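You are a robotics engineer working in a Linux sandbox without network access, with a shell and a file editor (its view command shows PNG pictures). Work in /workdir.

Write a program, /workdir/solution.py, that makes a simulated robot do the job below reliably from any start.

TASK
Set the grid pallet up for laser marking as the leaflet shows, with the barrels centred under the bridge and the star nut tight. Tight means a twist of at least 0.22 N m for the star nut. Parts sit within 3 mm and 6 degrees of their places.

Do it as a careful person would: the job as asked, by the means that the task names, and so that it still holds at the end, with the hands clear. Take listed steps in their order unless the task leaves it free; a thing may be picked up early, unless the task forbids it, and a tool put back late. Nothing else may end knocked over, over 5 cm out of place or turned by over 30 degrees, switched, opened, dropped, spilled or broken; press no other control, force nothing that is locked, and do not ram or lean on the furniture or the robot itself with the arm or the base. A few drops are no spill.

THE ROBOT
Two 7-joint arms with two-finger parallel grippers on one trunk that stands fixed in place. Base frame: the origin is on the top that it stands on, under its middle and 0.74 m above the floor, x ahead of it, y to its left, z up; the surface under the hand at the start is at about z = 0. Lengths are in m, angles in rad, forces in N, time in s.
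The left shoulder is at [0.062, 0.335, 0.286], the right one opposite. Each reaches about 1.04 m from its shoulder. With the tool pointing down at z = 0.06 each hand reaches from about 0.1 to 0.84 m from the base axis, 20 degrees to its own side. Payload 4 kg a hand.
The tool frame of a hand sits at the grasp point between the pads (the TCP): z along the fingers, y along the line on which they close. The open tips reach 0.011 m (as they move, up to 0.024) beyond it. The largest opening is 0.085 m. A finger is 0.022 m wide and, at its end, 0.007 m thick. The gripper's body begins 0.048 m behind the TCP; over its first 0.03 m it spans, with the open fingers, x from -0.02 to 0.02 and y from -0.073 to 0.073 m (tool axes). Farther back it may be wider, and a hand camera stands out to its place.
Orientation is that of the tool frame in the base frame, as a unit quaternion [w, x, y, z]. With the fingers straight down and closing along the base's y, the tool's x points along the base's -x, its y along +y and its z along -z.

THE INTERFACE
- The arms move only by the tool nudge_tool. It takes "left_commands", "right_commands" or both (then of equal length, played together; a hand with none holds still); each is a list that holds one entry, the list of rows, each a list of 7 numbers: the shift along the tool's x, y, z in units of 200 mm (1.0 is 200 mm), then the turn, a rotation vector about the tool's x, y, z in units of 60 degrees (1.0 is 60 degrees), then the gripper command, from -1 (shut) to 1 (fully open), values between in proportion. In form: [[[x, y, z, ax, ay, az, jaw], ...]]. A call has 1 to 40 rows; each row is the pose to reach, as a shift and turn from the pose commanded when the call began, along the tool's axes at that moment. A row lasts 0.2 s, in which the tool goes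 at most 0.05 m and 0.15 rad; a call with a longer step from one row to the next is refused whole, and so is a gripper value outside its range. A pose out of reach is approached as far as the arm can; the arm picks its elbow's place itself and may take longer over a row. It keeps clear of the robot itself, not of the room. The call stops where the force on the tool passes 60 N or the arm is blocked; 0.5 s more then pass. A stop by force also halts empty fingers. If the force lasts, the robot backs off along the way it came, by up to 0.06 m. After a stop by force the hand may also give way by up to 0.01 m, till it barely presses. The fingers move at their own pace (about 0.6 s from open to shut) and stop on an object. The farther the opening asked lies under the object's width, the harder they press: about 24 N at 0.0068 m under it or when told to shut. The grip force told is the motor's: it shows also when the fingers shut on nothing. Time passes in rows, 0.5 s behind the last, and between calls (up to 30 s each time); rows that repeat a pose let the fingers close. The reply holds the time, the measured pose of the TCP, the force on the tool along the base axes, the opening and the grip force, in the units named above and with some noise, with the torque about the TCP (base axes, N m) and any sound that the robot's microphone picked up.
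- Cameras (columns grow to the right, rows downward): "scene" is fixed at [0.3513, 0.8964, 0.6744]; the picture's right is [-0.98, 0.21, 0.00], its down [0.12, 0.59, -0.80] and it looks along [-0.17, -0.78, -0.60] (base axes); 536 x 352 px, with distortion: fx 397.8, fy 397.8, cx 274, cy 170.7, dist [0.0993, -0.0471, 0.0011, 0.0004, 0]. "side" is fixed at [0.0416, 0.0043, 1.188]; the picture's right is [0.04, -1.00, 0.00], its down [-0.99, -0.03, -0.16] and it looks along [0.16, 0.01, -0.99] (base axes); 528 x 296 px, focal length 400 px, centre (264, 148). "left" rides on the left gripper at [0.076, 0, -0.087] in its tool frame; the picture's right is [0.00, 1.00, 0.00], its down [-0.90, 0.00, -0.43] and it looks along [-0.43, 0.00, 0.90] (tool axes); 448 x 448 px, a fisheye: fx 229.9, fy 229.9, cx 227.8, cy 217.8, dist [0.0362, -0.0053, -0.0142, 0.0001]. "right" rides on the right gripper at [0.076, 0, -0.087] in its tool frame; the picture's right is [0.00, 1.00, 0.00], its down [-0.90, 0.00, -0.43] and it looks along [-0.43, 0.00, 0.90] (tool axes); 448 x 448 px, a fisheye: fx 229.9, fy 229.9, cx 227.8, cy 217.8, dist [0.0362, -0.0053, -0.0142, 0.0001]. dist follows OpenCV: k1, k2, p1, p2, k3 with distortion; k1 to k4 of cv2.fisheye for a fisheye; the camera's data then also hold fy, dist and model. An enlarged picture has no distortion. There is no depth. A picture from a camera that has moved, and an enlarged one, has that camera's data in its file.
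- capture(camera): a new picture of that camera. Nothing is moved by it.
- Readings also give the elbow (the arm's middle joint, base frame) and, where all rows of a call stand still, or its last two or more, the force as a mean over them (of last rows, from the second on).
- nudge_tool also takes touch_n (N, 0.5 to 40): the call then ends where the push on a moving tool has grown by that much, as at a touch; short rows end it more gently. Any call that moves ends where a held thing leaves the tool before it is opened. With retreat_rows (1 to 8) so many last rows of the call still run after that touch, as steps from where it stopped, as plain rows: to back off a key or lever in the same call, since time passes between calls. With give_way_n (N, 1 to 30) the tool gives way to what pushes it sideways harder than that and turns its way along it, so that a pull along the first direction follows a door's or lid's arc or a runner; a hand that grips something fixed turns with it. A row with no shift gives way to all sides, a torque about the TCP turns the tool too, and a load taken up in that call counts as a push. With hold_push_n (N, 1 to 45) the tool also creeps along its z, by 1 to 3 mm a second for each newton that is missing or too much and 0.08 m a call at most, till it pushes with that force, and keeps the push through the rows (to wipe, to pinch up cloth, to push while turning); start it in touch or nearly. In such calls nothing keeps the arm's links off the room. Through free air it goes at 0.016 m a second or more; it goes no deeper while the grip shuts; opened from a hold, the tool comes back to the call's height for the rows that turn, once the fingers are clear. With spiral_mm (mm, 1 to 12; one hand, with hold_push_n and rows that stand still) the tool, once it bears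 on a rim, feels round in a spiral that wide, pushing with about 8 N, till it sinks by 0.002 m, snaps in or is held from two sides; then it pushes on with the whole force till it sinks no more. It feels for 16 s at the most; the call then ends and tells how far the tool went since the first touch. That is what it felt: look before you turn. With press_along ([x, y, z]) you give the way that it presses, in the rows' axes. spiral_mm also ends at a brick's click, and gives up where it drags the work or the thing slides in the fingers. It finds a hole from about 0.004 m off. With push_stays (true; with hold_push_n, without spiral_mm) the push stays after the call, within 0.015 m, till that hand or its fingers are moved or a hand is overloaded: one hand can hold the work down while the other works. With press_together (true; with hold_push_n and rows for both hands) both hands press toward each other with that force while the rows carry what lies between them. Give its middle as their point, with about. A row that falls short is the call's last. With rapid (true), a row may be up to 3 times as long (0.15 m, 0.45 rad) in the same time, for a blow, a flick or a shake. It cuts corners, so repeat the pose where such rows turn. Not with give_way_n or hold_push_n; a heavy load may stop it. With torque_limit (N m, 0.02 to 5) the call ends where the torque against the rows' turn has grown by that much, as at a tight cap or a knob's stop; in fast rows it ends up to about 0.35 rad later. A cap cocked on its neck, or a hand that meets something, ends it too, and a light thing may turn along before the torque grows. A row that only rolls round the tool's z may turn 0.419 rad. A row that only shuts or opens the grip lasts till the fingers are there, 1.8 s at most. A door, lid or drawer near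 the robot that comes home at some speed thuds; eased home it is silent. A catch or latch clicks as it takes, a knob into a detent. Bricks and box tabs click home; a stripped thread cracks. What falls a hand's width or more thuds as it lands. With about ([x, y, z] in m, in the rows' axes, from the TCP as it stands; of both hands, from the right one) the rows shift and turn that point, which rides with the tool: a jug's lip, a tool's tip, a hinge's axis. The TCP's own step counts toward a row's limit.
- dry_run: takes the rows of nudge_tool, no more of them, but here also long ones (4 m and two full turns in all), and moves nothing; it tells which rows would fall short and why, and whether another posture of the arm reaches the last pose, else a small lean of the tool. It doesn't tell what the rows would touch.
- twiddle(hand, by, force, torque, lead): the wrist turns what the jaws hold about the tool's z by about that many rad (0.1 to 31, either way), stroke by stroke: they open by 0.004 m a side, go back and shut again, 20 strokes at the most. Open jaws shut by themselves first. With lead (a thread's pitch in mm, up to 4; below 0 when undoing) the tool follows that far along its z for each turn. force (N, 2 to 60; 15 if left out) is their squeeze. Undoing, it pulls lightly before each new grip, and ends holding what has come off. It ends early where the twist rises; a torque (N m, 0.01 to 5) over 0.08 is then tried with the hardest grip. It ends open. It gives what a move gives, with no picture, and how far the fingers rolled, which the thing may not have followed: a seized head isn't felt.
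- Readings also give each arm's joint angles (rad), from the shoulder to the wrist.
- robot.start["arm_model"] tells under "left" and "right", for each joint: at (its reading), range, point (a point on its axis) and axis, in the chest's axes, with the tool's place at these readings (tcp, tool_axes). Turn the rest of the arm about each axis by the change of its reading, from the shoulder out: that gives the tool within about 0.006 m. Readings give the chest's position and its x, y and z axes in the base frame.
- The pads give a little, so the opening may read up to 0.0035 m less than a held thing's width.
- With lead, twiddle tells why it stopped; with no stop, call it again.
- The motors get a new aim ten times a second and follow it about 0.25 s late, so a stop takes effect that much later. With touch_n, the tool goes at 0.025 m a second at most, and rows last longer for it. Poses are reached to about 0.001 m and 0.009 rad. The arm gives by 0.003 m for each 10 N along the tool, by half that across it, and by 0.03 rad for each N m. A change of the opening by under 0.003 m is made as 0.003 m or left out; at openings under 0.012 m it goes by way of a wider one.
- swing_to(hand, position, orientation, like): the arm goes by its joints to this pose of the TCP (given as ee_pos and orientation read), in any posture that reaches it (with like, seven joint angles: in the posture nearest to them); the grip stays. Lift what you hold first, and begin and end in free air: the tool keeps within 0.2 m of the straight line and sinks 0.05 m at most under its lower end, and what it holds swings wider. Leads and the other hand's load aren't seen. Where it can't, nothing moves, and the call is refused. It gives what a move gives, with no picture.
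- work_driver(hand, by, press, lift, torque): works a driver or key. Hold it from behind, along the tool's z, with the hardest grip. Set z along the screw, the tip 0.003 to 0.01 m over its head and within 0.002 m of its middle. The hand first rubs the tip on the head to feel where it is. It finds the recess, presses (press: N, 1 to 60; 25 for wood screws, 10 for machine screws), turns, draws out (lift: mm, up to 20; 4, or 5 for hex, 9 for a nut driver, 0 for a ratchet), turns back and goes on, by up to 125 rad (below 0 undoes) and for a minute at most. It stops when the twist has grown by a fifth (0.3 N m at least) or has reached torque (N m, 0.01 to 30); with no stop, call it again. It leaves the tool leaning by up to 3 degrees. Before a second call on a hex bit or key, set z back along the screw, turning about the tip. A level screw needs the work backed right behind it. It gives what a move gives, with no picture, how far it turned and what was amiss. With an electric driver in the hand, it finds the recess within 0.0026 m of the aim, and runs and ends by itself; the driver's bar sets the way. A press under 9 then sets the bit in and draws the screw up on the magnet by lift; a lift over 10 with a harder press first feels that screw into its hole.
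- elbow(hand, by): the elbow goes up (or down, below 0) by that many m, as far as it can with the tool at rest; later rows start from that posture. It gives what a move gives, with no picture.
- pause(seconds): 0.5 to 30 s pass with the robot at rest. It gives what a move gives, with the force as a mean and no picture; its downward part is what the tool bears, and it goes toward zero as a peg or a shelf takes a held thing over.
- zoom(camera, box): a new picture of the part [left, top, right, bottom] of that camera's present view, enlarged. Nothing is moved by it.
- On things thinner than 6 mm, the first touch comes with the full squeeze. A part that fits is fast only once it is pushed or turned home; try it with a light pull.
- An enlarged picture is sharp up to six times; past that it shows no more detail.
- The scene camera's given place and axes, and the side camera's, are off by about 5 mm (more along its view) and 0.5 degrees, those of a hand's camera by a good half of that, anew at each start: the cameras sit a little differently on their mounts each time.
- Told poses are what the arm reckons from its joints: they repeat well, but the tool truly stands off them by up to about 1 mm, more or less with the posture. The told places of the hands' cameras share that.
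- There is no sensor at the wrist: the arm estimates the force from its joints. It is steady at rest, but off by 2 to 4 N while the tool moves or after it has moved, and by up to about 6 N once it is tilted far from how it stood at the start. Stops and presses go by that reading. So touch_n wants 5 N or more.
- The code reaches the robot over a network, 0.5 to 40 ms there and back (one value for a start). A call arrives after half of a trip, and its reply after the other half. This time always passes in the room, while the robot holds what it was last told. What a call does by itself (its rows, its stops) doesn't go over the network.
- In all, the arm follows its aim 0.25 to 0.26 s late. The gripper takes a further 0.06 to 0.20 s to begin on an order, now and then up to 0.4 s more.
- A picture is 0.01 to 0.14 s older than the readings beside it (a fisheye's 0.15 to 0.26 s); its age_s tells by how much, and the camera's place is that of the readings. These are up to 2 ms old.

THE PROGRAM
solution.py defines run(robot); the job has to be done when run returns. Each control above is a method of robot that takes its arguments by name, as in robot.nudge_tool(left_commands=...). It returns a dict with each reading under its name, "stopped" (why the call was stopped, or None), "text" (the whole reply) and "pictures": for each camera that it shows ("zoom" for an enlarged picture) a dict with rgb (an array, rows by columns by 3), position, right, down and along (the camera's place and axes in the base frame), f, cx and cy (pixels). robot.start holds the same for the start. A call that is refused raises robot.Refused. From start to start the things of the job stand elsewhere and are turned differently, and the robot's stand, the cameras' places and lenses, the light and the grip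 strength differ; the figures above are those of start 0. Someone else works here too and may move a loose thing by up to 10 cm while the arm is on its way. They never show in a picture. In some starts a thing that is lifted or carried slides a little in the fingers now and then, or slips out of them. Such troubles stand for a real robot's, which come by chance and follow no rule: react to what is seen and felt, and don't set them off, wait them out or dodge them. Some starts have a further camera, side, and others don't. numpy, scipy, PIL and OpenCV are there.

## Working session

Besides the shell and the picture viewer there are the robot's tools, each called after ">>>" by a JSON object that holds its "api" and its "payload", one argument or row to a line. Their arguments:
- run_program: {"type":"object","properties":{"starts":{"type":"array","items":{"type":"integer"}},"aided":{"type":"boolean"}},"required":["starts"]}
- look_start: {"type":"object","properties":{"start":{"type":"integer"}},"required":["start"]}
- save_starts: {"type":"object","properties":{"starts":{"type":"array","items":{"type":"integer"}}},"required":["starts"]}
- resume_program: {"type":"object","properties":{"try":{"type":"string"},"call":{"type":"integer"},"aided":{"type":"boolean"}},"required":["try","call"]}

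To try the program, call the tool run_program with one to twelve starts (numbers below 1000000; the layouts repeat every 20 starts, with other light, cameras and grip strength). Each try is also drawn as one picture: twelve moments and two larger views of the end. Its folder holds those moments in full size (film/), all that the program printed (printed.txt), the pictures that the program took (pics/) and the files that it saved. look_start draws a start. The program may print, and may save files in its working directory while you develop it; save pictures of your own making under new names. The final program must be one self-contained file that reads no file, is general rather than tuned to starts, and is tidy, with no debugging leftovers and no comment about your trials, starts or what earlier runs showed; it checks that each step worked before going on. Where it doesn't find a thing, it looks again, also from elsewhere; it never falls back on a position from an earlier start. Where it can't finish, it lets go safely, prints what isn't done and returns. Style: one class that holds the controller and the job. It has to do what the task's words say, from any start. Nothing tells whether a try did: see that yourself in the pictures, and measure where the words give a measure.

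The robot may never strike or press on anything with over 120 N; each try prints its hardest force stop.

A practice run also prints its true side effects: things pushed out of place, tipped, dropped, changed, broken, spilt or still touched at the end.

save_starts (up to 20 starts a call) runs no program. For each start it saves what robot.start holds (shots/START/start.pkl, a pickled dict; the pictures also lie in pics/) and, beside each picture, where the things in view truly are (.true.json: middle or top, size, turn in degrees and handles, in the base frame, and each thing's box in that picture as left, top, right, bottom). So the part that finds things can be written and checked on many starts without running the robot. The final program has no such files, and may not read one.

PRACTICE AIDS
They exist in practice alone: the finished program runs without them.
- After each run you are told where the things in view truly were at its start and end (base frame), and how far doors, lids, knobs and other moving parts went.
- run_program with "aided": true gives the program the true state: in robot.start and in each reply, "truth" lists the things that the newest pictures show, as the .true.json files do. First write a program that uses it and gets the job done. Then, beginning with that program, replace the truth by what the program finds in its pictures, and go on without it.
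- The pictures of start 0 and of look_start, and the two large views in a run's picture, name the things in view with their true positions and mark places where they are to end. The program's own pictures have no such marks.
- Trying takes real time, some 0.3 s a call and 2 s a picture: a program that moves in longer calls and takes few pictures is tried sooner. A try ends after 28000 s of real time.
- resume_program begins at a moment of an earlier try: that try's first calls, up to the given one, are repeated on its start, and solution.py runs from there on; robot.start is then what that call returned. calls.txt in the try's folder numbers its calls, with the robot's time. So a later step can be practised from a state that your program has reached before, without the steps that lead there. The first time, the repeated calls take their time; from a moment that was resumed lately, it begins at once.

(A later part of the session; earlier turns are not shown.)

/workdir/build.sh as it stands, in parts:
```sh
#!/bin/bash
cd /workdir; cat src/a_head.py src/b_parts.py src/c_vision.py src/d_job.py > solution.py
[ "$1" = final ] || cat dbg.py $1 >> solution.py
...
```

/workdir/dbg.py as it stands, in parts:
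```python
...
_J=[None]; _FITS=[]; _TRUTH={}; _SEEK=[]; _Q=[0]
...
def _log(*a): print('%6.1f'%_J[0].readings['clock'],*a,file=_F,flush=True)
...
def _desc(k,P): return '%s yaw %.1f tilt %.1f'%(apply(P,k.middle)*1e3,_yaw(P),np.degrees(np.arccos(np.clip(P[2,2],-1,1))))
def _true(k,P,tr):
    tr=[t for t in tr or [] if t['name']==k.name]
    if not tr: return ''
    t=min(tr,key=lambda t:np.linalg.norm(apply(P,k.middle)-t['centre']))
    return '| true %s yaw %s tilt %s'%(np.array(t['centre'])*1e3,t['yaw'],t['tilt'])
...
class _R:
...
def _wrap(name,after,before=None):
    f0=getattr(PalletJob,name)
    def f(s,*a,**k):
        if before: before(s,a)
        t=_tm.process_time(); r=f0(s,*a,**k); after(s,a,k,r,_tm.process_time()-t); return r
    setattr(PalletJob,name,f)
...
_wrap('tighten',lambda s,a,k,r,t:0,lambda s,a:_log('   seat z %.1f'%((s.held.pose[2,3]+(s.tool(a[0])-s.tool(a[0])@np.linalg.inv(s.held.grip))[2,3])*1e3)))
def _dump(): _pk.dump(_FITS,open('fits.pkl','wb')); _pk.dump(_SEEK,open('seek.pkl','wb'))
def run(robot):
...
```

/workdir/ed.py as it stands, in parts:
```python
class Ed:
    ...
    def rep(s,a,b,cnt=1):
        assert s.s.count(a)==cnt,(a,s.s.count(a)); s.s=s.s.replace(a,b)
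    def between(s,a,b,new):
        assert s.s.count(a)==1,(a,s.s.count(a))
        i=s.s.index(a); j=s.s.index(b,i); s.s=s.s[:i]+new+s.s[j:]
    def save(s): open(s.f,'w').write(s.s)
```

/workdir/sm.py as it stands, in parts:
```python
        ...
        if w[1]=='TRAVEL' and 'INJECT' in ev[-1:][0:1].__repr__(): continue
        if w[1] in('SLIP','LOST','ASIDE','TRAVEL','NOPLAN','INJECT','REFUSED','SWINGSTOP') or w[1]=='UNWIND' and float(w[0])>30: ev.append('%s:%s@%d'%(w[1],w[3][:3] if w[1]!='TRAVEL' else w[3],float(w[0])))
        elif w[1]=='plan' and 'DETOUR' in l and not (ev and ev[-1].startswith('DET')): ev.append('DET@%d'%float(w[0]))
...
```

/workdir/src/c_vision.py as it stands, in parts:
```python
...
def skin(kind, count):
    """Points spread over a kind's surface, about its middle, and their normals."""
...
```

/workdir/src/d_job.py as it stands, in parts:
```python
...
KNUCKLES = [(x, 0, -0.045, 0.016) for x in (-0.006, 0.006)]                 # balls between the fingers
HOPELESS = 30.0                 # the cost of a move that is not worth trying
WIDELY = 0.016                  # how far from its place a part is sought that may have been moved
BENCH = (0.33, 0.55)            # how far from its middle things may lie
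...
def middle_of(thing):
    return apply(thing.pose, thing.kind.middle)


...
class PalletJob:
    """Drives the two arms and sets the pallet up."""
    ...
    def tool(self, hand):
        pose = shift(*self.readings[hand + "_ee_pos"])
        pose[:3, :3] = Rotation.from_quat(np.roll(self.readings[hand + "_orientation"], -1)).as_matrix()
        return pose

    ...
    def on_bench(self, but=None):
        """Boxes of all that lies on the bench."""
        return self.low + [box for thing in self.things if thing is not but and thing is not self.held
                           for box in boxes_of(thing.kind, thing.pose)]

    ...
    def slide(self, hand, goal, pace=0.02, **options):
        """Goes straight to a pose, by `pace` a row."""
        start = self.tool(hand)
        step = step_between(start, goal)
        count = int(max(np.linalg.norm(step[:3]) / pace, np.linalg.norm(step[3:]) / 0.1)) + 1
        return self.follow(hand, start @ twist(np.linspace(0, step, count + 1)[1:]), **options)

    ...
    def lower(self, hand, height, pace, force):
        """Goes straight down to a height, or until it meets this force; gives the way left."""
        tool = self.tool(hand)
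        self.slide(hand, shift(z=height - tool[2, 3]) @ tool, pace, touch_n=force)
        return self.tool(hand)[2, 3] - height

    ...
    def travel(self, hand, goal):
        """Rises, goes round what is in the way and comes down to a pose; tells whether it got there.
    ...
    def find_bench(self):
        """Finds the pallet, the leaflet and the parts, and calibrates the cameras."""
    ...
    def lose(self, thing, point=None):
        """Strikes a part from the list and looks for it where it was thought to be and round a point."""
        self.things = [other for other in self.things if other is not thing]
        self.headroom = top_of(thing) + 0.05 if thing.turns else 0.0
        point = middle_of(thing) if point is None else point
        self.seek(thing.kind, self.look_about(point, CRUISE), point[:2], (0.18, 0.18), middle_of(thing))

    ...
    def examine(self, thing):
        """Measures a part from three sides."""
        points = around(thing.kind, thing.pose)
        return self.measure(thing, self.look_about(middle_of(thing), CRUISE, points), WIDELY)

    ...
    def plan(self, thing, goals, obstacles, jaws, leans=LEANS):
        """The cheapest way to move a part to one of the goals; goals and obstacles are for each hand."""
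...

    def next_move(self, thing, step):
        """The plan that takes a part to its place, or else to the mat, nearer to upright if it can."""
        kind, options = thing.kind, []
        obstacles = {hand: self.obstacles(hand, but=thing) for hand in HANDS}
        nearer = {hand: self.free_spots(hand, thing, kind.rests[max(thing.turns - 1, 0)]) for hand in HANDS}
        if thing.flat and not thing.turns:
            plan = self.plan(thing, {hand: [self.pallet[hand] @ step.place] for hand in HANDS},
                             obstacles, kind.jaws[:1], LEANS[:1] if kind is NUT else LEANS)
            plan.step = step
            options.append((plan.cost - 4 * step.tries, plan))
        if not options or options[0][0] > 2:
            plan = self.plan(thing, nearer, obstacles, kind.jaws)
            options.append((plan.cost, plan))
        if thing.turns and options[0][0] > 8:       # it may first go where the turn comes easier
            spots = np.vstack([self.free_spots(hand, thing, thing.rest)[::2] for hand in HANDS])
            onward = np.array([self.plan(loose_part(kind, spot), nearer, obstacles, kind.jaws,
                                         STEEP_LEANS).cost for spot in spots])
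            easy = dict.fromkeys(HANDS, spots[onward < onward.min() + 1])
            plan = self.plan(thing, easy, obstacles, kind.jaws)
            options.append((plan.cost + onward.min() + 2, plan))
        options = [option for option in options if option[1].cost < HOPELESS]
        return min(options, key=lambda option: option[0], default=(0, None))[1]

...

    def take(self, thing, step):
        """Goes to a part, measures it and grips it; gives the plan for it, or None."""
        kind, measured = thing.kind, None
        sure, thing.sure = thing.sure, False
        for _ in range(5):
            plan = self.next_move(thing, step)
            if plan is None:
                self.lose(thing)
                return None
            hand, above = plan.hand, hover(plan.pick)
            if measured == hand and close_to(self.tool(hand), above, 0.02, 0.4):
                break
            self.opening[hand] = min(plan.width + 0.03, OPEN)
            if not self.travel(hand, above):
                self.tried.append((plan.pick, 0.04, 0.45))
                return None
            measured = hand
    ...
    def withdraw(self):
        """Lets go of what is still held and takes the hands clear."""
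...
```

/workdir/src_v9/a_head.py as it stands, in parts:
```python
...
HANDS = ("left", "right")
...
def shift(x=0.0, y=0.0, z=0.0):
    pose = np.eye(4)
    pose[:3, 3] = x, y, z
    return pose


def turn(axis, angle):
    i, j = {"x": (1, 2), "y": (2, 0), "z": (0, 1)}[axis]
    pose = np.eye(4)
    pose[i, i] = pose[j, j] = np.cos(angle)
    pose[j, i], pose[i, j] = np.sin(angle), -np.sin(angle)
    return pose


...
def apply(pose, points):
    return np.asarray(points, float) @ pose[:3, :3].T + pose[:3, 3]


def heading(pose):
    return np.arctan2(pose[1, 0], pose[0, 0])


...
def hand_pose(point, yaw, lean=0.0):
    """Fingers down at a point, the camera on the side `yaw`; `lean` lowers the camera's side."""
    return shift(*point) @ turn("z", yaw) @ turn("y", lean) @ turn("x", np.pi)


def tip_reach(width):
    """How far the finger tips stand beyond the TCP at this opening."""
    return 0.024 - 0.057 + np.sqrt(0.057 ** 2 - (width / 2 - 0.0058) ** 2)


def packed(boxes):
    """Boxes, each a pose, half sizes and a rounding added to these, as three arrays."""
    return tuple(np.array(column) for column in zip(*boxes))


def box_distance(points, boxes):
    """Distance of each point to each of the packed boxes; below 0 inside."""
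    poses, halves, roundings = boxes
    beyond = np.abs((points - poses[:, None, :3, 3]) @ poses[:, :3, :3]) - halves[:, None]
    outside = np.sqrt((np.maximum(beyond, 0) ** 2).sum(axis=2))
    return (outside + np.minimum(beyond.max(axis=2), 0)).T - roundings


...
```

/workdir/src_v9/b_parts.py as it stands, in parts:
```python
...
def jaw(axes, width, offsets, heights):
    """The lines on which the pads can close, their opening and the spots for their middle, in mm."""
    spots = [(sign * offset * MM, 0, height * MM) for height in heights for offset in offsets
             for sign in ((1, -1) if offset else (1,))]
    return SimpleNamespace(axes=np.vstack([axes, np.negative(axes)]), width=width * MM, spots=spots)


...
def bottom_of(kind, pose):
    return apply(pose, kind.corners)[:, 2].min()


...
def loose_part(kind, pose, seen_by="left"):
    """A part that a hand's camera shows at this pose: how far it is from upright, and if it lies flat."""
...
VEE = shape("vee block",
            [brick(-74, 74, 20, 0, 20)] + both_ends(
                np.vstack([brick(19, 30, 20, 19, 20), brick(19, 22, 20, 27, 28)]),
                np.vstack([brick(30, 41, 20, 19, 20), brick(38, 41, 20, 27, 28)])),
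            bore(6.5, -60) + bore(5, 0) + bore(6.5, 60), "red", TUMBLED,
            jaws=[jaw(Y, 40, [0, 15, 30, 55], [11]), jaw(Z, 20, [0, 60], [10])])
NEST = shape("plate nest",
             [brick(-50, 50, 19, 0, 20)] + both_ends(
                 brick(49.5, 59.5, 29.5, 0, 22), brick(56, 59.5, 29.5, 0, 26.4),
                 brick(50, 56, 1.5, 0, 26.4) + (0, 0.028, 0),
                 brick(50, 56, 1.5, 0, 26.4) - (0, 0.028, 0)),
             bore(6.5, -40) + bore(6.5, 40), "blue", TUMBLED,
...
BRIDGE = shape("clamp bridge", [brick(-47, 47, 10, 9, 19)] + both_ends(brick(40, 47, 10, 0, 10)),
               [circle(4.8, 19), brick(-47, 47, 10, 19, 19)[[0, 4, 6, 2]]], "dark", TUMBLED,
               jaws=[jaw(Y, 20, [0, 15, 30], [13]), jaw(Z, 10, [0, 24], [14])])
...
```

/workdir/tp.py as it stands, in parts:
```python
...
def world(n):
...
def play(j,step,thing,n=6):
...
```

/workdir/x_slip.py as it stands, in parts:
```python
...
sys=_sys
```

```bash
cd /workdir; cat > tp5.py <<'E'
exec(open('tp.py').read().split("if __name__")[0])
import os
if os.environ.get('HI'):
    VEE.jaws.append(jaw(Y,40,[0,30],[20]))
def one(a):
    i,r,gap,side=a
    j,steps,T=world(10)
    for s in steps[:i]:
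        l=[t for t in j.things if t.kind is s.kind and not t.placed]
        if l: vars(l[0]).update(vars(loose_part(s.kind,j.pallet['left']@s.place))); l[0].placed=True
    s=steps[i]; k=s.kind; l=[t for t in j.things if t.kind is k and not t.placed]
    j.things=[t for t in j.things if not l or t is not l[0]]
    P=turn('z',np.pi/2+.03)@k.rests[r]; w=np.abs(apply(P,k.corners)[:,0]).max()
    P=j.pallet['left']@shift(side*(.092+w+gap*1e-3),-.026)@P
    thing=loose_part(k,P); j.things.append(thing)
    return '%s rest %d gap %2d side %2d'%(k.name[-6:],r,gap,side)+play(j,s,thing)
from multiprocessing import Pool
A=[(i,r,g,sd) for i,r in eval(sys.argv[1]) for sd in (1,-1) for g in (0,3,6,9,12)]
for r in Pool(2).imap(one,A): print(r)
E
export OMP_NUM_THREADS=1; time python3 tp5.py "[(4,0),(5,0),(6,0),(7,0),(9,0),(3,1)]"; HI=1 python3 tp5.py "[(4,0)]"
```

```text
 block rest 0 gap  0 side  1 l:23.1 l0.12>0.12(7s)
 block rest 0 gap  3 side  1 r:20.9 l0.12>0.12(7s)
 block rest 0 gap  6 side  1 NOPLAN
 block rest 0 gap  9 side  1 NOPLAN
 block rest 0 gap 12 side  1 NOPLAN
 block rest 0 gap  0 side -1 r:21.0 l0.25>0.25(5s)
 block rest 0 gap  3 side -1 r:16.3 l0.25>0.25(7s)
 block rest 0 gap  6 side -1 r:13.1 l0.40>0.40(7s)
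 block rest 0 gap  9 side -1 l:8.8 l0.25>0.25(10s)
 block rest 0 gap 12 side -1 r:5.7 l0.25>0.25(4s)
e nest rest 0 gap  0 side  1 NOPLAN
e nest rest 0 gap  3 side  1 NOPLAN
e nest rest 0 gap  6 side  1 NOPLAN
e nest rest 0 gap  9 side  1 NOPLAN
e nest rest 0 gap 12 side  1 NOPLAN
e nest rest 0 gap  0 side -1 l:8.6 l0.25>0.25(6s)
e nest rest 0 gap  3 side -1 r:4.3 l0.25>0.25
e nest rest 0 gap  6 side -1 r:2.5
e nest rest 0 gap  9 side -1 r:2.0
e nest rest 0 gap 12 side -1 r:1.6
nk tag rest 0 gap  0 side  1 NOPLAN
nk tag rest 0 gap  3 side  1 NOPLAN
nk tag rest 0 gap  6 side  1 NOPLAN
nk tag rest 0 gap  9 side  1 NOPLAN
nk tag rest 0 gap 12 side  1 NOPLAN
nk tag rest 0 gap  0 side -1 NOPLAN
nk tag rest 0 gap  3 side -1 NOPLAN
nk tag rest 0 gap  6 side -1 NOPLAN
nk tag rest 0 gap  9 side -1 r:26.9(2s)
nk tag rest 0 gap 12 side -1 r:17.8
barrel rest 0 gap  0 side  1 Dl:3.5(5s) l:3.2 l0.25>0.25(2s)
barrel rest 0 gap  3 side  1 Dl:3.2(5s) l:3.2 l0.25>0.25(2s)
barrel rest 0 gap  6 side  1 Dl:1.5(3s) l:3.2 l0.25>0.25(2s)
barrel rest 0 gap  9 side  1 Dl:1.0(5s) l:3.2 l0.25>0.25(2s)
barrel rest 0 gap 12 side  1 Dl:0.8(3s) l:3.2 l0.25>0.25(2s)
barrel rest 0 gap  0 side -1 Dr:3.6(3s) r:3.2 l0.25>0.25(3s)
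barrel rest 0 gap  3 side -1 Dr:3.2(3s) r:3.2 l0.25>0.25(2s)
barrel rest 0 gap  6 side -1 Dr:1.6(2s) r:3.2 l0.25>0.25(2s)
barrel rest 0 gap  9 side -1 Dr:1.0(2s) r:3.2 l0.25>0.25(2s)
barrel rest 0 gap 12 side -1 Dr:0.8(3s) r:3.2 l0.25>0.25(3s)
bridge rest 0 gap  0 side  1 l:20.6 l0.25>0.25(6s)
bridge rest 0 gap  3 side  1 r:19.7(7s)
bridge rest 0 gap  6 side  1 l:11.1 l0.12>0.12(8s)
bridge rest 0 gap  9 side  1 l:8.3 l0.25>0.25(8s)
bridge rest 0 gap 12 side  1 l:12.5 l0.12>0.12(7s)
bridge rest 0 gap  0 side -1 l:25.2 l0.12>0.12(4s)
bridge rest 0 gap  3 side -1 l:22.5 l0.40>0.40(4s)
bridge rest 0 gap  6 side -1 r:13.9 l0.12>0.12(4s)
bridge rest 0 gap  9 side -1 r:8.9 l0.40>0.40(7s)
bridge rest 0 gap 12 side -1 r:5.5 l0.12>0.12(3s)
ng pin rest 1 gap  0 side  1 Dl:4.7 l-0.12>-0.12(12s) Dl:3.6 l-0.70>0.87 r:0.4
ng pin rest 1 gap  3 side  1 Dl:3.6(12s) Dl:3.6 l-0.70>0.87 r:0.4
ng pin rest 1 gap  6 side  1 Dl:3.2(13s) Dl:3.6 l-0.70>0.87 r:0.4
ng pin rest 1 gap  9 side  1 Dl:1.5(12s) Dl:3.6 l-0.70>0.87 r:0.4
ng pin rest 1 gap 12 side  1 Dl:1.0(11s) Dl:3.6 l-0.70>0.87 r:0.4
ng pin rest 1 gap  0 side -1 Dr:4.4 l0.12>0.12(10s) Dr:3.7 l-0.79>0.78 r:0.4
ng pin rest 1 gap  3 side -1 Dr:3.6(10s) Dr:3.7 l-0.79>0.78 r:0.4
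ng pin rest 1 gap  6 side -1 Dr:3.2(9s) Dr:3.7 l-0.79>0.78 r:0.4
ng pin rest 1 gap  9 side -1 Dr:1.5(10s) Dr:3.7 l-0.79>0.78 r:0.4
ng pin rest 1 gap 12 side -1 Dr:1.1(11s) Dr:3.7 l-0.79>0.78 r:0.4
 block rest 0 gap  0 side  1 Dl:6.7 l0.25>0.25(8s) l:1.2
 block rest 0 gap  3 side  1 Dl:10.5 l0.12>0.12(9s) l:1.2
 block rest 0 gap  6 side  1 Dl:18.1 l0.12>0.12(8s) l:1.2
 block rest 0 gap  9 side  1 NOPLAN
 block rest 0 gap 12 side  1 NOPLAN
 block rest 0 gap  0 side -1 Dl:5.0 l0.40>0.40(6s) l:1.2
 block rest 0 gap  3 side -1 Dr:3.8 l0.12>0.12(5s) r:1.1
 block rest 0 gap  6 side -1 Dr:2.9(4s) r:1.1
 block rest 0 gap  9 side -1 Dr:2.8(7s) r:1.1
 block rest 0 gap 12 side -1 r:5.7 l0.25>0.25(4s)
real	3m23.960s
user	6m41.011s
sys	0m0.726s
```

```bash
cd /workdir; grep -H "  plan " runs/03[3-9]*/log.txt runs/04*/log.txt | sed 's/runs.//; s/.log.txt://' | awk '{for(i=1;i<=NF;i++) if($i=="cost" && $(i+1)>7) print}' | cut -c1-150 | awk '{k=$1$5; if(!(k in s)||s[k]<2) print; s[k]++}' | head -60
```

```text
033_start249 525.7   plan clamp bridge FINAL cost 12.7 left lean -0.00>-0.00 w 20 open 26 grip [ 0.   0.  36.8] q7 2.1 0.7 cpu 7.2
033_start249 537.3   plan clamp bridge FINAL cost 7.5 left lean 0.40>0.40 w 20 open 26 grip [ 8.1  0.  39.2] q7 1.4 0.5 cpu 8.2
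034_start147 411.9   plan blank tag DETOUR [160.  81.] cost 8.6 right lean 0.40>0.04 w 50 open 62 grip [-5.5  0.  22.6] q7 0.7 0.1 cpu 5.0
034_start147 425.1   plan blank tag DETOUR [160.  81.] cost 8.5 right lean 0.40>0.05 w 50 open 62 grip [-5.6  0.  22.6] q7 0.7 0.1 cpu 6.7
034_start1531282.9   plan star nut DETOUR [184.8  23.5] cost 26.4 right lean -0.60>0.22 w 38 open 44 grip [-22.   12.7  11.7] q7 2.5 0.0 cpu 15.4
034_start1531311.9   plan star nut DETOUR [184.8  23.5] cost 27.8 right lean -0.70>0.12 w 38 open 44 grip [-22.5  13.   12.9] q7 2.7 0.0 cpu 14.3
034_start1531369.3   plan star nut DETOUR [180.  12.] cost 28.8 left lean 0.40>0.66 w 34 open 54 grip [-9.2 15.9 -1.2] q7 1.0 -0.2 cpu 14.8
034_start1531435.8   plan star nut DETOUR [175.2   0.5] cost 27.9 right lean 0.97>0.09 w 38 open 44 grip [ 0.  26.5 15.3] q7 -0.3 0.0 cpu 14.5
034_start1531537.3   plan star nut DETOUR [175.2   0.5] cost 27.8 right lean 0.97>0.09 w 38 open 44 grip [ 0.  26.5 15.3] q7 -0.3 0.0 cpu 13.1
034_start1531692.1   plan star nut DETOUR [175.2   0.5] cost 25.9 right lean 0.97>0.14 w 38 open 44 grip [ 0.  26.5 16.6] q7 -0.3 0.0 cpu 13.6
034_start1531736.2   plan star nut DETOUR [175.2   0.5] cost 22.5 right lean 0.97>0.14 w 38 open 44 grip [ 0.  26.5 16.6] q7 -0.3 0.0 cpu 14.1
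034_start1531990.5   plan star nut DETOUR [175.2   0.5] cost 27.8 right lean 0.97>0.06 w 38 open 44 grip [ 0.  26.5 14.3] q7 -0.3 0.0 cpu 13.3
034_start1532036.6   plan star nut DETOUR [192.5  12. ] cost 21.3 right lean 0.79>-0.12 w 38 open 44 grip [ 0.  26.2 11.7] q7 -0.4 -2.2 cpu 13.4
034_start1532097.3   plan star nut DETOUR [175.2   0.5] cost 23.0 right lean 0.97>0.09 w 38 open 44 grip [ 0.  26.5 15.3] q7 -0.2 0.0 cpu 13.4
034_start1532141.5   plan star nut DETOUR [168.5  16.8] cost 19.8 right lean 0.70>-0.18 w 38 open 44 grip [ 0.  25.8 11.5] q7 -0.4 2.1 cpu 14.1
034_start1532202.5   plan star nut DETOUR [184.8  23.5] cost 23.5 right lean -0.70>0.14 w 38 open 44 grip [ 0.  26.  12.5] q7 2.7 0.0 cpu 13.6
034_start1532245.0   plan star nut DETOUR [184.8  23.5] cost 24.0 right lean -0.70>0.14 w 38 open 44 grip [ 0.  26.  12.5] q7 2.7 0.0 cpu 13.5
034_start1532306.5   plan star nut DETOUR [184.8  23.5] cost 24.6 right lean -0.70>0.16 w 38 open 44 grip [ 0.  25.9 12. ] q7 2.7 0.0 cpu 13.8
034_start1532351.0   plan star nut DETOUR [184.8  23.5] cost 25.3 right lean -0.70>0.16 w 38 open 44 grip [ 0.  25.9 12. ] q7 2.7 0.0 cpu 13.8
034_start155 553.4   plan blank tag DETOUR [120. 152.] cost 9.1 right lean -0.40>-0.04 w 50 open 62 grip [-5.4  0.  22.6] q7 -2.6 -0.1 cpu 6.8
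034_start155 570.1   plan blank tag DETOUR [120. 152.] cost 8.9 right lean -0.40>-0.04 w 50 open 62 grip [-5.4  0.  22.6] q7 -2.6 -0.1 cpu 7.4
034_start1581013.1   plan sensor barrel DETOUR [120. -79.] cost 8.8 left lean -0.00>-0.00 w 70 open 85 grip [ 0.  0. 10.] q7 -2.6 0.1 cpu 7.8
034_start1581198.1   plan sensor barrel DETOUR [120. -79.] cost 9.2 left lean -0.00>-0.00 w 70 open 85 grip [ 0.  0. 10.] q7 -2.6 0.1 cpu 5.9
034_start1591042.1   plan sensor barrel FINAL cost 7.4 left lean -0.25>-0.25 w 18 open 38 grip [-28.6   0.   20.9] q7 -1.2 -1.2 cpu 7.9
034_start1591065.8   plan sensor barrel FINAL cost 7.6 left lean -0.60>-0.60 w 18 open 38 grip [36.1  0.  21.9] q7 -2.1 -2.3 cpu 7.6
034_start1591076.5   plan sensor barrel FINAL cost 8.3 left lean -0.40>-0.40 w 18 open 38 grip [33.   0.  22.3] q7 -1.7 2.6 cpu 7.2
035_start141 876.5   plan star nut DETOUR [400. 244.] cost 8.5 left lean -0.12>0.83 w 34 open 46 grip [ 5.1  8.8 33.4] q7 2.0 -0.2 cpu 8.9
035_start141 902.8   plan star nut DETOUR [400. 244.] cost 7.9 left lean -0.12>0.83 w 34 open 46 grip [ 5.1  8.8 33.4] q7 2.0 -0.2 cpu 2.1
035_start1411013.3   plan star nut DETOUR [400. 244.] cost 8.4 left lean -0.12>0.84 w 34 open 40 grip [ 6.8 11.8 26.9] q7 2.0 -0.2 cpu 7.1
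035_start1411038.6   plan star nut DETOUR [ 440. -216.] cost 11.2 right lean -0.00>-0.96 w 34 open 40 grip [ 7.7 13.4 25.7] q7 -0.1 -2.8 cpu 7.1
035_start1411059.8   plan star nut DETOUR [400. 244.] cost 7.9 left lean -0.12>0.85 w 34 open 40 grip [ 6.8 11.8 26.9] q7 2.0 -0.2 cpu 1.3
035_start1411075.2   plan star nut DETOUR [ 440. -216.] cost 11.1 right lean -0.00>-0.97 w 34 open 40 grip [ 7.7 13.4 25.7] q7 -0.0 -2.8 cpu 9.1
035_start1411098.7   plan star nut DETOUR [400. 244.] cost 8.8 left lean -0.12>0.85 w 34 open 40 grip [ 6.8 11.8 26.9] q7 1.9 -0.2 cpu 9.0
035_start1411164.9   plan star nut DETOUR [400. 244.] cost 11.8 left lean -0.12>0.83 w 34 open 40 grip [ 6.7 11.7 27.1] q7 2.0 -0.2 cpu 7.5
035_start1411207.5   plan star nut DETOUR [400. 244.] cost 11.9 left lean -0.12>0.83 w 34 open 46 grip [ 5.1  8.8 33.4] q7 2.0 -0.2 cpu 8.5
035_start144 890.1   plan blank tag DETOUR [ 460. -498.] cost 9.7 right lean -0.25>0.04 w 50 open 70 grip [-3.1  0.  23.8] q7 -2.2 -0.0 cpu 5.9
035_start144 904.6   plan blank tag DETOUR [ 460. -498.] cost 8.5 right lean -0.40>-0.11 w 50 open 70 grip [ 6.9  0.  22.2] q7 -2.7 1.8 cpu 4.7
035_start1481057.9   plan vee block DETOUR [ 154. -100.] cost 7.1 left lean -0.87>0.70 w 40 open 60 grip [27.3 -0.  -5.8] q7 -2.8 -0.6 cpu 0.9
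035_start1481212.7   plan vee block DETOUR [152.9 -94.6] cost 7.1 left lean 0.87>-0.70 w 40 open 60 grip [12.5  0.  -5.7] q7 -0.2 2.5 cpu 1.2
035_start1481356.8   plan vee block DETOUR [149.9 -90.1] cost 7.1 left lean -0.60>0.97 w 40 open 60 grip [20.9  0.  -7.5] q7 -2.7 -0.1 cpu 0.9
036_start145 884.8   plan star nut DETOUR [ 420. -222.] cost 10.7 right lean -0.40>0.25 w 38 open 50 grip [-1.3  0.7 39. ] q7 2.1 0.0 cpu 9.6
036_start145 899.8   plan star nut DETOUR [ 420. -222.] cost 10.4 right lean -0.40>0.25 w 38 open 50 grip [-1.3  0.7 39. ] q7 2.1 0.0 cpu 9.2
036_start149 712.6   plan clamp bridge FINAL cost 12.7 left lean -0.00>-0.00 w 20 open 26 grip [ 0.   0.  36.8] q7 2.1 0.7 cpu 5.4
036_start149 722.2   plan clamp bridge FINAL cost 7.4 left lean 0.40>0.40 w 20 open 26 grip [ 8.1 -0.  39.3] q7 1.4 0.5 cpu 6.2
036_start1501006.0   plan clamp bridge DETOUR [163.6 -65.8] cost 25.7 left lean -0.79>0.78 w 10 open 22 grip [36.8 24.7 14. ] q7 -2.8 -0.5 cpu 9.7
036_start1501021.3   plan clamp bridge DETOUR [163.6 -65.8] cost 24.0 left lean -0.79>0.78 w 10 open 22 grip [36.8 24.7 14. ] q7 -2.8 -0.5 cpu 10.3
036_start1501145.5   plan clamp bridge DETOUR [160.  -66.5] cost 27.8 left lean 0.70>-0.87 w 10 open 16 grip [-12.4  25.4  14. ] q7 0.4 2.7 cpu 8.6
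036_start1501176.8   plan clamp bridge DETOUR [160.  -66.5] cost 28.1 left lean 0.70>-0.87 w 10 open 22 grip [-12.4  25.4  14. ] q7 0.4 2.7 cpu 10.1
036_start1501268.2   plan clamp bridge FINAL cost 25.8 right lean -0.00>-0.00 w 20 open 40 grip [-30.    0.   36.8] q7 -0.7 -0.7 cpu 6.7
036_start1501295.5   plan clamp bridge FINAL cost 24.4 right lean 0.12>0.12 w 20 open 40 grip [-27.9   0.   38. ] q7 -0.6 -0.6 cpu 7.4
036_start1501453.5   plan clamp bridge DETOUR [163.6 -65.8] cost 28.7 left lean -0.79>0.78 w 10 open 22 grip [36.8 24.7 14. ] q7 -2.8 -0.5 cpu 8.7
036_start1501483.2   plan clamp bridge DETOUR [163.6 -65.8] cost 28.1 left lean -0.79>0.78 w 10 open 22 grip [36.8 24.7 14. ] q7 -2.8 -0.5 cpu 8.3
036_start1501592.7   plan clamp bridge DETOUR [166.7 -50.3] cost 26.7 left lean 0.25>0.25 w 10 open 22 grip [28.5 26.  14. ] q7 0.5 -0.3 cpu 9.1
036_start1501624.7   plan clamp bridge DETOUR [166.7 -50.3] cost 25.8 left lean 0.25>0.25 w 10 open 30 grip [28.5 26.  14. ] q7 0.5 -0.3 cpu 9.4
036_start1501741.2   plan clamp bridge DETOUR [150.5 -57. ] cost 28.1 right lean 0.12>0.12 w 10 open 16 grip [26.2 19.1 14. ] q7 2.2 -0.2 cpu 9.6
036_start1501778.1   plan clamp bridge DETOUR [160.   53.5] cost 29.4 right lean 0.60>-0.97 w 10 open 16 grip [34.2 20.  14. ] q7 0.4 -2.7 cpu 11.7
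036_start1501793.6   plan clamp bridge DETOUR [160.   53.5] cost 28.9 right lean 0.60>-0.97 w 10 open 30 grip [34.2 26.  14. ] q7 0.4 -2.7 cpu 9.4
036_start1502074.3   plan clamp bridge DETOUR [166.7 -50.3] cost 29.4 left lean 0.25>0.25 w 10 open 30 grip [28.5 22.  14. ] q7 0.5 -0.3 cpu 8.6
036_start1502102.8   plan clamp bridge DETOUR [166.7 -50.3] cost 28.4 left lean 0.25>0.25 w 10 open 16 grip [28.5 20.  14. ] q7 0.5 -0.3 cpu 8.2
036_start1502240.0   plan clamp bridge DETOUR [150.5 -57. ] cost 29.9 left lean -0.00>0.00 w 10 open 16 grip [31. 19. 14.] q7 -2.4 0.3 cpu 8.8
```

```bash
cd /workdir; cp -r src src_v10; python3 - <<'E'
from ed import Ed
e=Ed('src/d_job.py')
e.rep('''    def next_move(self, thing, step):
''','''    def way_out(self, thing, body):
        """The straight way along the mat that takes a part, given as points, best into the open."""
        others, ways = packed(self.keep_out + self.tall + self.on_bench(but=thing)), []
        lengths = np.arange(0, 0.25, 0.01)
        for angle in np.arange(0, 2 * np.pi, 0.05):
            steps = np.outer(lengths, (np.cos(angle), np.sin(angle), 0))
            room = np.array([box_distance(body + step, others).min() for step in steps])
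            free = np.minimum.accumulate(room) > min(room[0], 0) - 0.002
            ways += zip((np.minimum(room, 0.03) - 0.05 * lengths)[free], steps[free])
        return max(ways, key=lambda way: way[0])[1]

    def next_move(self, thing, step):
''')
e.rep('''    def take(self, thing, step):
''','''    def drag(self, thing):
        """Slides a hemmed-in part out, with the shut finger tips on its top; tells whether it tried."""
        kind, middle = thing.kind, middle_of(thing)
        if kind.rounding or not thing.flat or bottom_of(kind, thing.pose) > 0.003:
            return False
        body = apply(thing.pose, skin(kind, 200)[0] + kind.middle)
        way = self.way_out(thing, body)
        top = body[np.argsort(np.hypot(*(body - middle)[:, :2].T))[:16], 2].max()
        options = []
        for hand, yaw in itertools.product(HANDS, heading(thing.pose) + np.arange(4) * np.pi / 2):
            pose, obstacles = hand_pose((*middle[:2], top + tip_reach(0)), yaw), self.obstacles(hand, thing)
            options.append((max(self.cost(hand, shift(*share * way) @ pose, 0, (0,), obstacles)[0]
                                for share in np.linspace(0, 1, 6)), hand, pose))
        cost, hand, pose = min(options, key=lambda option: option[0])
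        if cost > AWKWARD or not way.any():
            return False
        self.opening[hand] = 0.0
        if self.travel(hand, shift(z=0.03) @ pose):
            if 0.002 < self.lower(hand, pose[2, 3] - 0.008, 0.002, 6) < 0.012:
                self.slide(hand, shift(*way) @ self.tool(hand), 0.007, hold_push_n=8)
                thing.pose = shift(*way) @ thing.pose
            self.slide(hand, shift(z=0.04) @ self.tool(hand))
        return True

    def take(self, thing, step):
''')
e.rep('''            if plan is None:
                self.lose(thing)
''','''            if sure and (plan is None or plan.cost > AWKWARD) and self.drag(thing) or plan is None:
                self.lose(thing)
''')
e.rep('''HOPELESS = 30.0                 # the cost of a move that is not worth trying
''','''AWKWARD, HOPELESS = 15.0, 30.0  # the cost of a move that is likely to fail, and of one not worth trying
''')
e.save()
E
awk 'length>110{print FILENAME": "$0}' src/*.py
cat >> dbg.py <<'E'
E
python3 - <<'E'
s=open('/workdir/dbg.py').read()
s=s.replace("def _dump():","_wrap('drag',lambda s,a,k,r,t:_log('DRAG',a[0].kind.name,r,'to',middle_of(a[0])*1e3,'cpu %.1f'%t))\ndef _dump():")
open('/workdir/dbg.py','w').write(s)
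s=open('/workdir/sm.py').read().replace("'SWINGSTOP')","'SWINGSTOP','DRAG')"); open('/workdir/sm.py','w').write(s)
E
cat > tp6.py <<'E'
exec(open('tp5.py').read().split("from multiprocessing")[0].replace("    return '%s rest","""    j.travel=lambda h,p:True; j.lower=lambda *a:.008; j.slide=lambda *a,**k:0
    m=middle_of(thing); t=time.process_time(); d=j.drag(thing); t=time.process_time()-t
    return 'drag %s %s %.0fs '%(d,(middle_of(thing)-m)*1e3,t)+'%s rest"""))
from multiprocessing import Pool
A=[(i,r,g,sd) for i,r in eval(sys.argv[1]) for sd in (1,-1) for g in (0,6)]
for r in Pool(2).imap(one,A): print(r)
E
OMP_NUM_THREADS=1 python3 tp6.py "[(4,0),(5,0),(6,0),(9,0),(4,2),(9,2)]"
```

```text
drag True [  -3. -240.    0.] 1s  block rest 0 gap  0 side  1 r:1.1
drag False [0. 0. 0.] 1s  block rest 0 gap  6 side  1 NOPLAN
drag True [-30.    1.2   0. ] 1s  block rest 0 gap  0 side -1 r:1.2
drag True [-24.  18.   0.] 1s  block rest 0 gap  6 side -1 r:1.2
drag False [0. 0. 0.] 1s e nest rest 0 gap  0 side  1 NOPLAN
drag False [0. 0. 0.] 1s e nest rest 0 gap  6 side  1 NOPLAN
drag True [-30.   -0.3   0. ] 1s e nest rest 0 gap  0 side -1 r:0.7
drag True [-24.  18.   0.] 1s e nest rest 0 gap  6 side -1 r:0.7
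drag False [0. 0. 0.] 2s nk tag rest 0 gap  0 side  1 NOPLAN
drag False [0. 0. 0.] 2s nk tag rest 0 gap  6 side  1 NOPLAN
drag True [-29.5   5.7   0. ] 2s nk tag rest 0 gap  0 side -1 r:3.4
drag True [-24.  18.   0.] 2s nk tag rest 0 gap  6 side -1 r:2.6
drag True [  -2.4 -190.     0. ] 2s bridge rest 0 gap  0 side  1 r:0.6
drag True [  -2.2 -180.     0. ] 2s bridge rest 0 gap  6 side  1 r:0.6
drag True [-30.    1.2   0. ] 2s bridge rest 0 gap  0 side -1 r:1.8
drag True [-24.  18.   0.] 2s bridge rest 0 gap  6 side -1 r:1.1
drag True [   7.5 -199.9    0. ] 1s  block rest 2 gap  0 side  1 Dr:3.6 l-0.60>0.97 Dl:5.8 l0.60>-0.97 l:1.1
drag True [  -3. -240.    0.] 1s  block rest 2 gap  6 side  1 Dr:3.6 l-0.60>0.97 Dl:5.8 l0.60>-0.97 l:1.1
drag True [-29.1   7.2   0. ] 1s  block rest 2 gap  0 side -1 Dl:4.0 l0.60>-0.97 Dl:1.7(10s) Dl:5.9 l0.60>-0.97 l:1.1
drag True [-23.1  19.1   0. ] 1s  block rest 2 gap  6 side -1 Dl:4.0 l0.60>-0.97 Dl:1.7(10s) Dl:5.9 l0.60>-0.97 l:1.1
drag True [  -2.4 -190.     0. ] 2s bridge rest 2 gap  0 side  1 Dr:3.6 l-0.60>0.97 Dl:3.4 l0.60>-0.97 l:0.6
drag True [  -2.2 -180.     0. ] 2s bridge rest 2 gap  6 side  1 Dr:4.0 l-0.60>0.97 Dl:3.4 l0.60>-0.97 l:0.6
drag True [-30.   -0.3   0. ] 2s bridge rest 2 gap  0 side -1 Dr:5.7 l0.60>-0.97 Dr:5.5 l0.60>-0.97 r:0.6
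drag True [-24.  18.   0.] 2s bridge rest 2 gap  6 side -1 Dr:6.1 l0.60>-0.97 Dr:0.8(11s) Dr:4.0 l-0.87>0.70 r:0.6
```

```bash
cd /workdir; sed -i 's/lengths = np.arange(0, 0.25, 0.01)/lengths = np.arange(0, 0.33, 0.01)/' src/d_job.py; OMP_NUM_THREADS=1 python3 tp6.py "[(4,0)]"
cat > x_drag.py <<'E'

def run(robot):
    j=PalletJob(_R(robot)); _J[0]=j
    rng=np.random.default_rng(int(robot.start['pictures']['left']['rgb'].sum()))
    j.find_bench(); steps=j.steps()
    for kind in (VEE,NEST,BRIDGE):
        thing=next(t for t in j.things if t.kind is kind)
        j.examine(thing); _log('BEFORE',_desc(kind,thing.pose),_true(kind,thing.pose,_TRUTH.get('t')))
        others=packed(j.keep_out+j.tall+j.on_bench(but=thing)); body=apply(thing.pose,kind.corners)
        for _ in range(200):
            a=rng.uniform(0,6.28); w=rng.uniform(.04,.15)*np.array([np.cos(a),np.sin(a),0])
            if min(box_distance(body+w*s,others).min() for s in np.linspace(0,1,12))>.008: break
        j.way_out=lambda *a:w
        j.drag(thing); j.lose(thing); _log('AFTER',w*1e3,_desc(kind,j.things[0].pose),_true(kind,j.things[0].pose,_TRUTH.get('t')))
    j.withdraw(); _dump()
E
./build.sh x_drag.py
```

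```text
drag True [  -4. -320.    0.] 2s  block rest 0 gap  0 side  1 r:1.1
drag False [0. 0. 0.] 2s  block rest 0 gap  6 side  1 NOPLAN
drag True [-30.    1.2   0. ] 2s  block rest 0 gap  0 side -1 r:1.2
drag True [-24.  18.   0.] 2s  block rest 0 gap  6 side -1 r:1.2
1654 solution.py
```

>>> {"api": "run_program", "payload": {
  "starts": [174,175],
  "aided": true
}}

```text
start 174: the program ran to its end; ended at 306 s after 140 calls; force stops 0; side effects: none; picture: runs/042_start174/film.png
truly, at the start (base frame, m): locating pin middle [0.305, 0.121, 0.015], turned 77.0 degrees; locating pin middle [0.183, -0.17, 0.015], turned -94.0 degrees; locating pin middle [0.261, -0.097, 0.015], turned 159.0 degrees; locating pin middle [0.221, 0.113, 0.015], turned 149.0 degrees; sensor barrel middle [0.29, -0.447, 0.018], turned -90.0 degrees; sensor barrel middle [0.29, -0.499, 0.018], turned -90.0 degrees; plate nest middle [0.076, 0.145, 0.013], turned 59.0 degrees; vee block middle [0.457, 0.127, 0.014], turned 102.0 degrees; blank tag middle [0.291, -0.36, 0.016], turned -86.0 degrees; clamp bridge middle [0.16, -0.406, 0.01], turned 113.0 degrees; star nut middle [0.364, -0.293, 0.013], turned -108.0 degrees; leaflet middle [0.575, -0.263, 0.133], turned -88.0 degrees
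truly, at the end (base frame, m): locating pin middle [0.305, 0.121, 0.015], turned 77.0 degrees; locating pin middle [0.183, -0.17, 0.015], turned -94.0 degrees; locating pin middle [0.261, -0.097, 0.015], turned 159.0 degrees; locating pin middle [0.221, 0.113, 0.015], turned 149.0 degrees; sensor barrel middle [0.29, -0.447, 0.018], turned -90.0 degrees; sensor barrel middle [0.29, -0.499, 0.018], turned -90.0 degrees; plate nest middle [0.076, 0.145, 0.013], turned 59.0 degrees; vee block middle [0.458, 0.127, 0.014], turned 102.0 degrees; blank tag middle [0.291, -0.36, 0.016], turned -86.0 degrees; clamp bridge middle [0.16, -0.406, 0.01], turned 113.0 degrees; star nut middle [0.364, -0.293, 0.013], turned -108.0 degrees

start 175: the program ran to its end; ended at 335 s after 148 calls; force stops 0; side effects: none; picture: runs/042_start175/film.png
truly, at the start (base frame, m): locating pin middle [0.137, 0.188, 0.015], turned -6.0 degrees; locating pin middle [0.109, 0.079, 0.015], turned 105.0 degrees; locating pin middle [0.096, 0.134, 0.015], turned -130.0 degrees; locating pin middle [0.28, 0.466, 0.015], turned 134.0 degrees; sensor barrel middle [0.24, -0.297, 0.018], turned -90.0 degrees; sensor barrel middle [0.24, -0.349, 0.018], turned -90.0 degrees; plate nest middle [0.37, 0.447, 0.013], turned 80.0 degrees; vee block middle [0.403, 0.313, 0.014], turned -12.0 degrees; blank tag middle [0.24, -0.203, 0.016], turned -90.0 degrees; clamp bridge middle [0.43, -0.306, 0.01], turned 171.0 degrees; star nut middle [0.153, 0.029, 0.013], turned -111.0 degrees; leaflet middle [0.565, -0.014, 0.133], turned -91.0 degrees
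truly, at the end (base frame, m): locating pin middle [0.137, 0.188, 0.015], turned -6.0 degrees; locating pin middle [0.109, 0.079, 0.015], turned 105.0 degrees; locating pin middle [0.096, 0.134, 0.015], turned -130.0 degrees; locating pin middle [0.28, 0.466, 0.015], turned 134.0 degrees; sensor barrel middle [0.24, -0.297, 0.018], turned -90.0 degrees; sensor barrel middle [0.24, -0.349, 0.018], turned -90.0 degrees; plate nest middle [0.37, 0.447, 0.013], turned 80.0 degrees; vee block middle [0.329, 0.324, 0.014], turned -12.0 degrees; blank tag middle [0.24, -0.203, 0.016], turned -90.0 degrees; clamp bridge middle [0.43, -0.306, 0.01], turned 171.0 degrees; star nut middle [0.153, 0.029, 0.013], turned -111.0 degrees
```

```bash
cd /workdir; for n in 174 175; do grep -E "BEFORE|AFTER|DRAG|nudge|lower left|TRAVEL.*False" runs/042_start$n/log.txt | cut -c1-220; echo; done
```

```text
 119.7 BEFORE [457.1 127.9  13.8] yaw -77.6 tilt 2.2 | true [457. 127.  14.] yaw 102.0 tilt 0
 124.1    nudge {'touch_n': 6} -> row 18 (left hand): TOUCH [456.6 127.2  43.7] F [-0.7, 0.1, 1.2] w 0.0 
 128.1    lower left 7.5
 132.2 DRAG vee block True to [528.1 167.1  13.8] cpu 0.1
 161.6 AFTER [71.1 39.2  0. ] [457.3 128.   14. ] yaw 102.4 tilt 0.0 | true [458. 127.  14.] yaw 102.0 tilt 0
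 199.2 BEFORE [ 76.1 144.7  14.6] yaw 59.3 tilt 0.1 | true [ 76. 145.  13.] yaw 59.0 tilt 0
 199.2 DRAG plate nest False to [ 76.1 144.7  14.6] cpu 0.1
 227.9 AFTER [-133.7   24.5    0. ] [ 76.  144.6  13.2] yaw -120.7 tilt 0.0 | true [ 76. 145.  13.] yaw 59.0 tilt 0
 258.6 BEFORE [ 160.5 -406.3    9.7] yaw -66.4 tilt 0.2 | true [ 160. -406.   10.] yaw 113.0 tilt 0
 258.6 DRAG clamp bridge False to [ 160.5 -406.3    9.7] cpu 0.0
 286.6 AFTER [ 2.1 61.3  0. ] [ 160.6 -406.5    9.5] yaw -66.4 tilt 0.0 | true [ 160. -406.   10.] yaw 113.0 tilt 0

 122.4 BEFORE [403.  312.6  13. ] yaw -11.9 tilt 1.2 | true [403. 313.  14.] yaw -12.0 tilt 0
 128.1    nudge {'touch_n': 6} -> row 18 (left hand): TOUCH [404.1 312.9  43.7] F [-0.1, -0.3, 0.5] w 0.0 
 132.2    lower left 8.3
 136.1 DRAG vee block True to [321.2 324.8  13. ] cpu 0.1
 166.4 AFTER [-81.7  12.2   0. ] [329.1 323.4  14. ] yaw -11.7 tilt 0.0 | true [329. 324.  14.] yaw -12.0 tilt 0
 191.6 BEFORE [369.7 447.2  14.3] yaw 80.4 tilt 0.5 | true [370. 447.  13.] yaw 80.0 tilt 0
 196.7    nudge {'touch_n': 6} -> row 17 (left hand): TOUCH [370.1 446.9  45.8] F [-1.0, -1.2, 0.9] w 0.0 
 200.6    lower left 8.9
 204.5 DRAG plate nest True to [303.6 471.   14.3] cpu 0.1
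 232.8 AFTER [-66.1  23.8   0. ] [369.7 447.2  13.2] yaw 80.3 tilt 0.0 | true [370. 447.  13.] yaw 80.0 tilt 0
 268.6 BEFORE [ 430.6 -305.8    9.4] yaw -8.9 tilt 1.1 | true [ 430. -306.   10.] yaw 171.0 tilt 0
 276.8    nudge {'touch_n': 6} -> row 18 (right hand): TOUCH [ 430.2 -304.8   42.9] F [0.5, -0.4, 2.1] w 0.0 
 280.9    lower left 8.2
 284.4 DRAG clamp bridge True to [ 374.1 -315.4    9.4] cpu 0.1
 313.0 AFTER [-56.6  -9.6   0. ] [ 430.7 -305.7    9.5] yaw -9.0 tilt 0.0 | true [ 430. -306.   10.] yaw 171.0 tilt 0
```

```bash
cd /workdir; python3 - <<'E'
from ed import Ed
e=Ed('src/d_job.py')
e.between('    def way_out(self, thing, body):','    def next_move(self, thing, step):','''    def pushes(self, thing):
        """Ways to push a part lengthwise into the open: (cost, hand, tool pose behind it, shift)."""
        kind, lengths = thing.kind, np.arange(0, 0.33, 0.01)
        body = apply(thing.pose, skin(kind, 200)[0] + kind.middle)
        others = packed(self.keep_out + self.tall + self.on_bench(but=thing))
        for forth, aslant in itertools.product((0, np.pi), (0, 0.04, -0.04, 0.1, -0.1, 0.2, -0.2)):
            yaw = heading(thing.pose) + forth + aslant
            ahead = turn("z", yaw)[:3, 0]
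            room = np.array([box_distance(body + length * ahead, others).min() for length in lengths])
            free = np.minimum.accumulate(room) > min(room[0], 0) - 0.002
            gains = (np.minimum(room, 0.03) - room[0] - 0.03 * lengths)[free]
            way, (x, y, _) = lengths[gains.argmax()] * ahead, middle_of(thing) - (kind.half[0] + 0.02) * ahead
            for hand, side in itertools.product(HANDS, (1, -1)) if gains.max() > 0.005 else []:
                pose = hand_pose((x, y, tip_reach(0) + 0.001), yaw + side * np.pi / 2)
                cost = max(self.cost(hand, shift(*share * way) @ pose, 0, (0,), self.obstacles(hand, thing))[0]
                           for share in np.linspace(0, 1, 6))
                yield cost + 10 * abs(aslant) - 200 * gains.max(), hand, pose, way + 0.01 * ahead

''')
e.between('    def drag(self, thing):','    def take(self, thing, step):','''    def push_out(self, thing):
        """Pushes a hemmed-in part out along the mat with shut fingers; tells whether it was tried."""
        if thing.kind.rounding or abs(thing.pose[2, 0]) > 0.1 or bottom_of(thing.kind, thing.pose) > 0.003:
            return False
        cost, hand, pose, way = min(self.pushes(thing), key=lambda push: push[0], default=[np.inf] * 4)
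        if cost > AWKWARD:
            return False
        self.opening[hand] = 0.0
        if self.travel(hand, shift(z=0.04) @ pose):
            if self.lower(hand, pose[2, 3], 0.003, 8) < 0.002:
                self.slide(hand, shift(*way) @ self.tool(hand), 0.005, touch_n=15)
                thing.pose = shift(*self.tool(hand)[:2, 3] - pose[:2, 3]) @ thing.pose
            self.slide(hand, shift(z=0.04) @ self.tool(hand))
        return True

''')
e.rep('self.drag(thing)','self.push_out(thing)')
e.save()
E
sed -i "s/_wrap('drag'/_wrap('push_out'/" dbg.py; sed -i 's/j.drag(/j.push_out(/; s/j.lower=lambda \*a:.008; j.slide=lambda \*a,\*\*k:0/j.lower=lambda *a:0; TT={}; j.travel=lambda h,p:TT.update({h:shift(z=-.04)@p}) or True; j.slide=lambda h,p,*a,**k:TT.update({h:p}); t0=j.tool; j.tool=lambda h:TT.get(h,t0(h))/' tp6.py
awk 'length>110{print FILENAME": "$0}' src/*.py
OMP_NUM_THREADS=1 python3 tp6.py "[(4,0),(5,0),(6,0),(9,0),(9,2)]"
```

```text
src/d_job.py:                 cost = max(self.cost(hand, shift(*share * way) @ pose, 0, (0,), self.obstacles(hand, thing))[0]
drag True [  -3.3 -330.     0. ] 0s  block rest 0 gap  0 side  1 r:1.0
drag True [  -3.3 -330.     0. ] 1s  block rest 0 gap  6 side  1 r:1.0
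drag True [-23.1 329.2   0. ] 0s  block rest 0 gap  0 side -1 r:1.7 l-0.25>-0.25
drag True [-23.1 329.2   0. ] 1s  block rest 0 gap  6 side -1 r:1.7 l-0.25>-0.25
drag False [0. 0. 0.] 0s e nest rest 0 gap  0 side  1 NOPLAN
drag True [-18.9 269.3   0. ] 0s e nest rest 0 gap  6 side  1 l:0.8
drag True [ -7.8 259.9   0. ] 0s e nest rest 0 gap  0 side -1 r:0.8
drag True [ -7.8 259.9   0. ] 0s e nest rest 0 gap  6 side -1 r:0.8
drag True [  -3.3 -330.     0. ] 1s nk tag rest 0 gap  0 side  1 r:2.3
drag True [   9.9 -329.9    0. ] 1s nk tag rest 0 gap  6 side  1 r:2.3
drag True [ -7.5 249.9   0. ] 1s nk tag rest 0 gap  0 side -1 r:2.4
drag True [ -7.5 249.9   0. ] 1s nk tag rest 0 gap  6 side -1 r:2.4
drag True [  -2. -200.    0.] 1s bridge rest 0 gap  0 side  1 l:0.6
drag True [  -1.9 -190.     0. ] 1s bridge rest 0 gap  6 side  1 r:0.5
drag True [ -7.5 249.9   0. ] 1s bridge rest 0 gap  0 side -1 r:0.7
drag True [ -7.2 239.9   0. ] 1s bridge rest 0 gap  6 side -1 r:0.5
drag True [  -2. -200.    0.] 1s bridge rest 2 gap  0 side  1 Dr:3.6 l-0.60>0.97 Dl:3.3 l0.60>-0.97 l:0.5
drag True [  -1.9 -190.     0. ] 1s bridge rest 2 gap  6 side  1 Dr:3.9 l-0.60>0.97 Dl:3.4 l0.60>-0.97 l:0.6
drag False [0. 0. 0.] 1s bridge rest 2 gap  0 side -1 NOPLAN
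drag True [ -7.2 239.9   0. ] 1s bridge rest 2 gap  6 side -1 Dr:4.1 l-0.70>0.87 Dl:6.8 l0.87>-0.70 r:0.5
```

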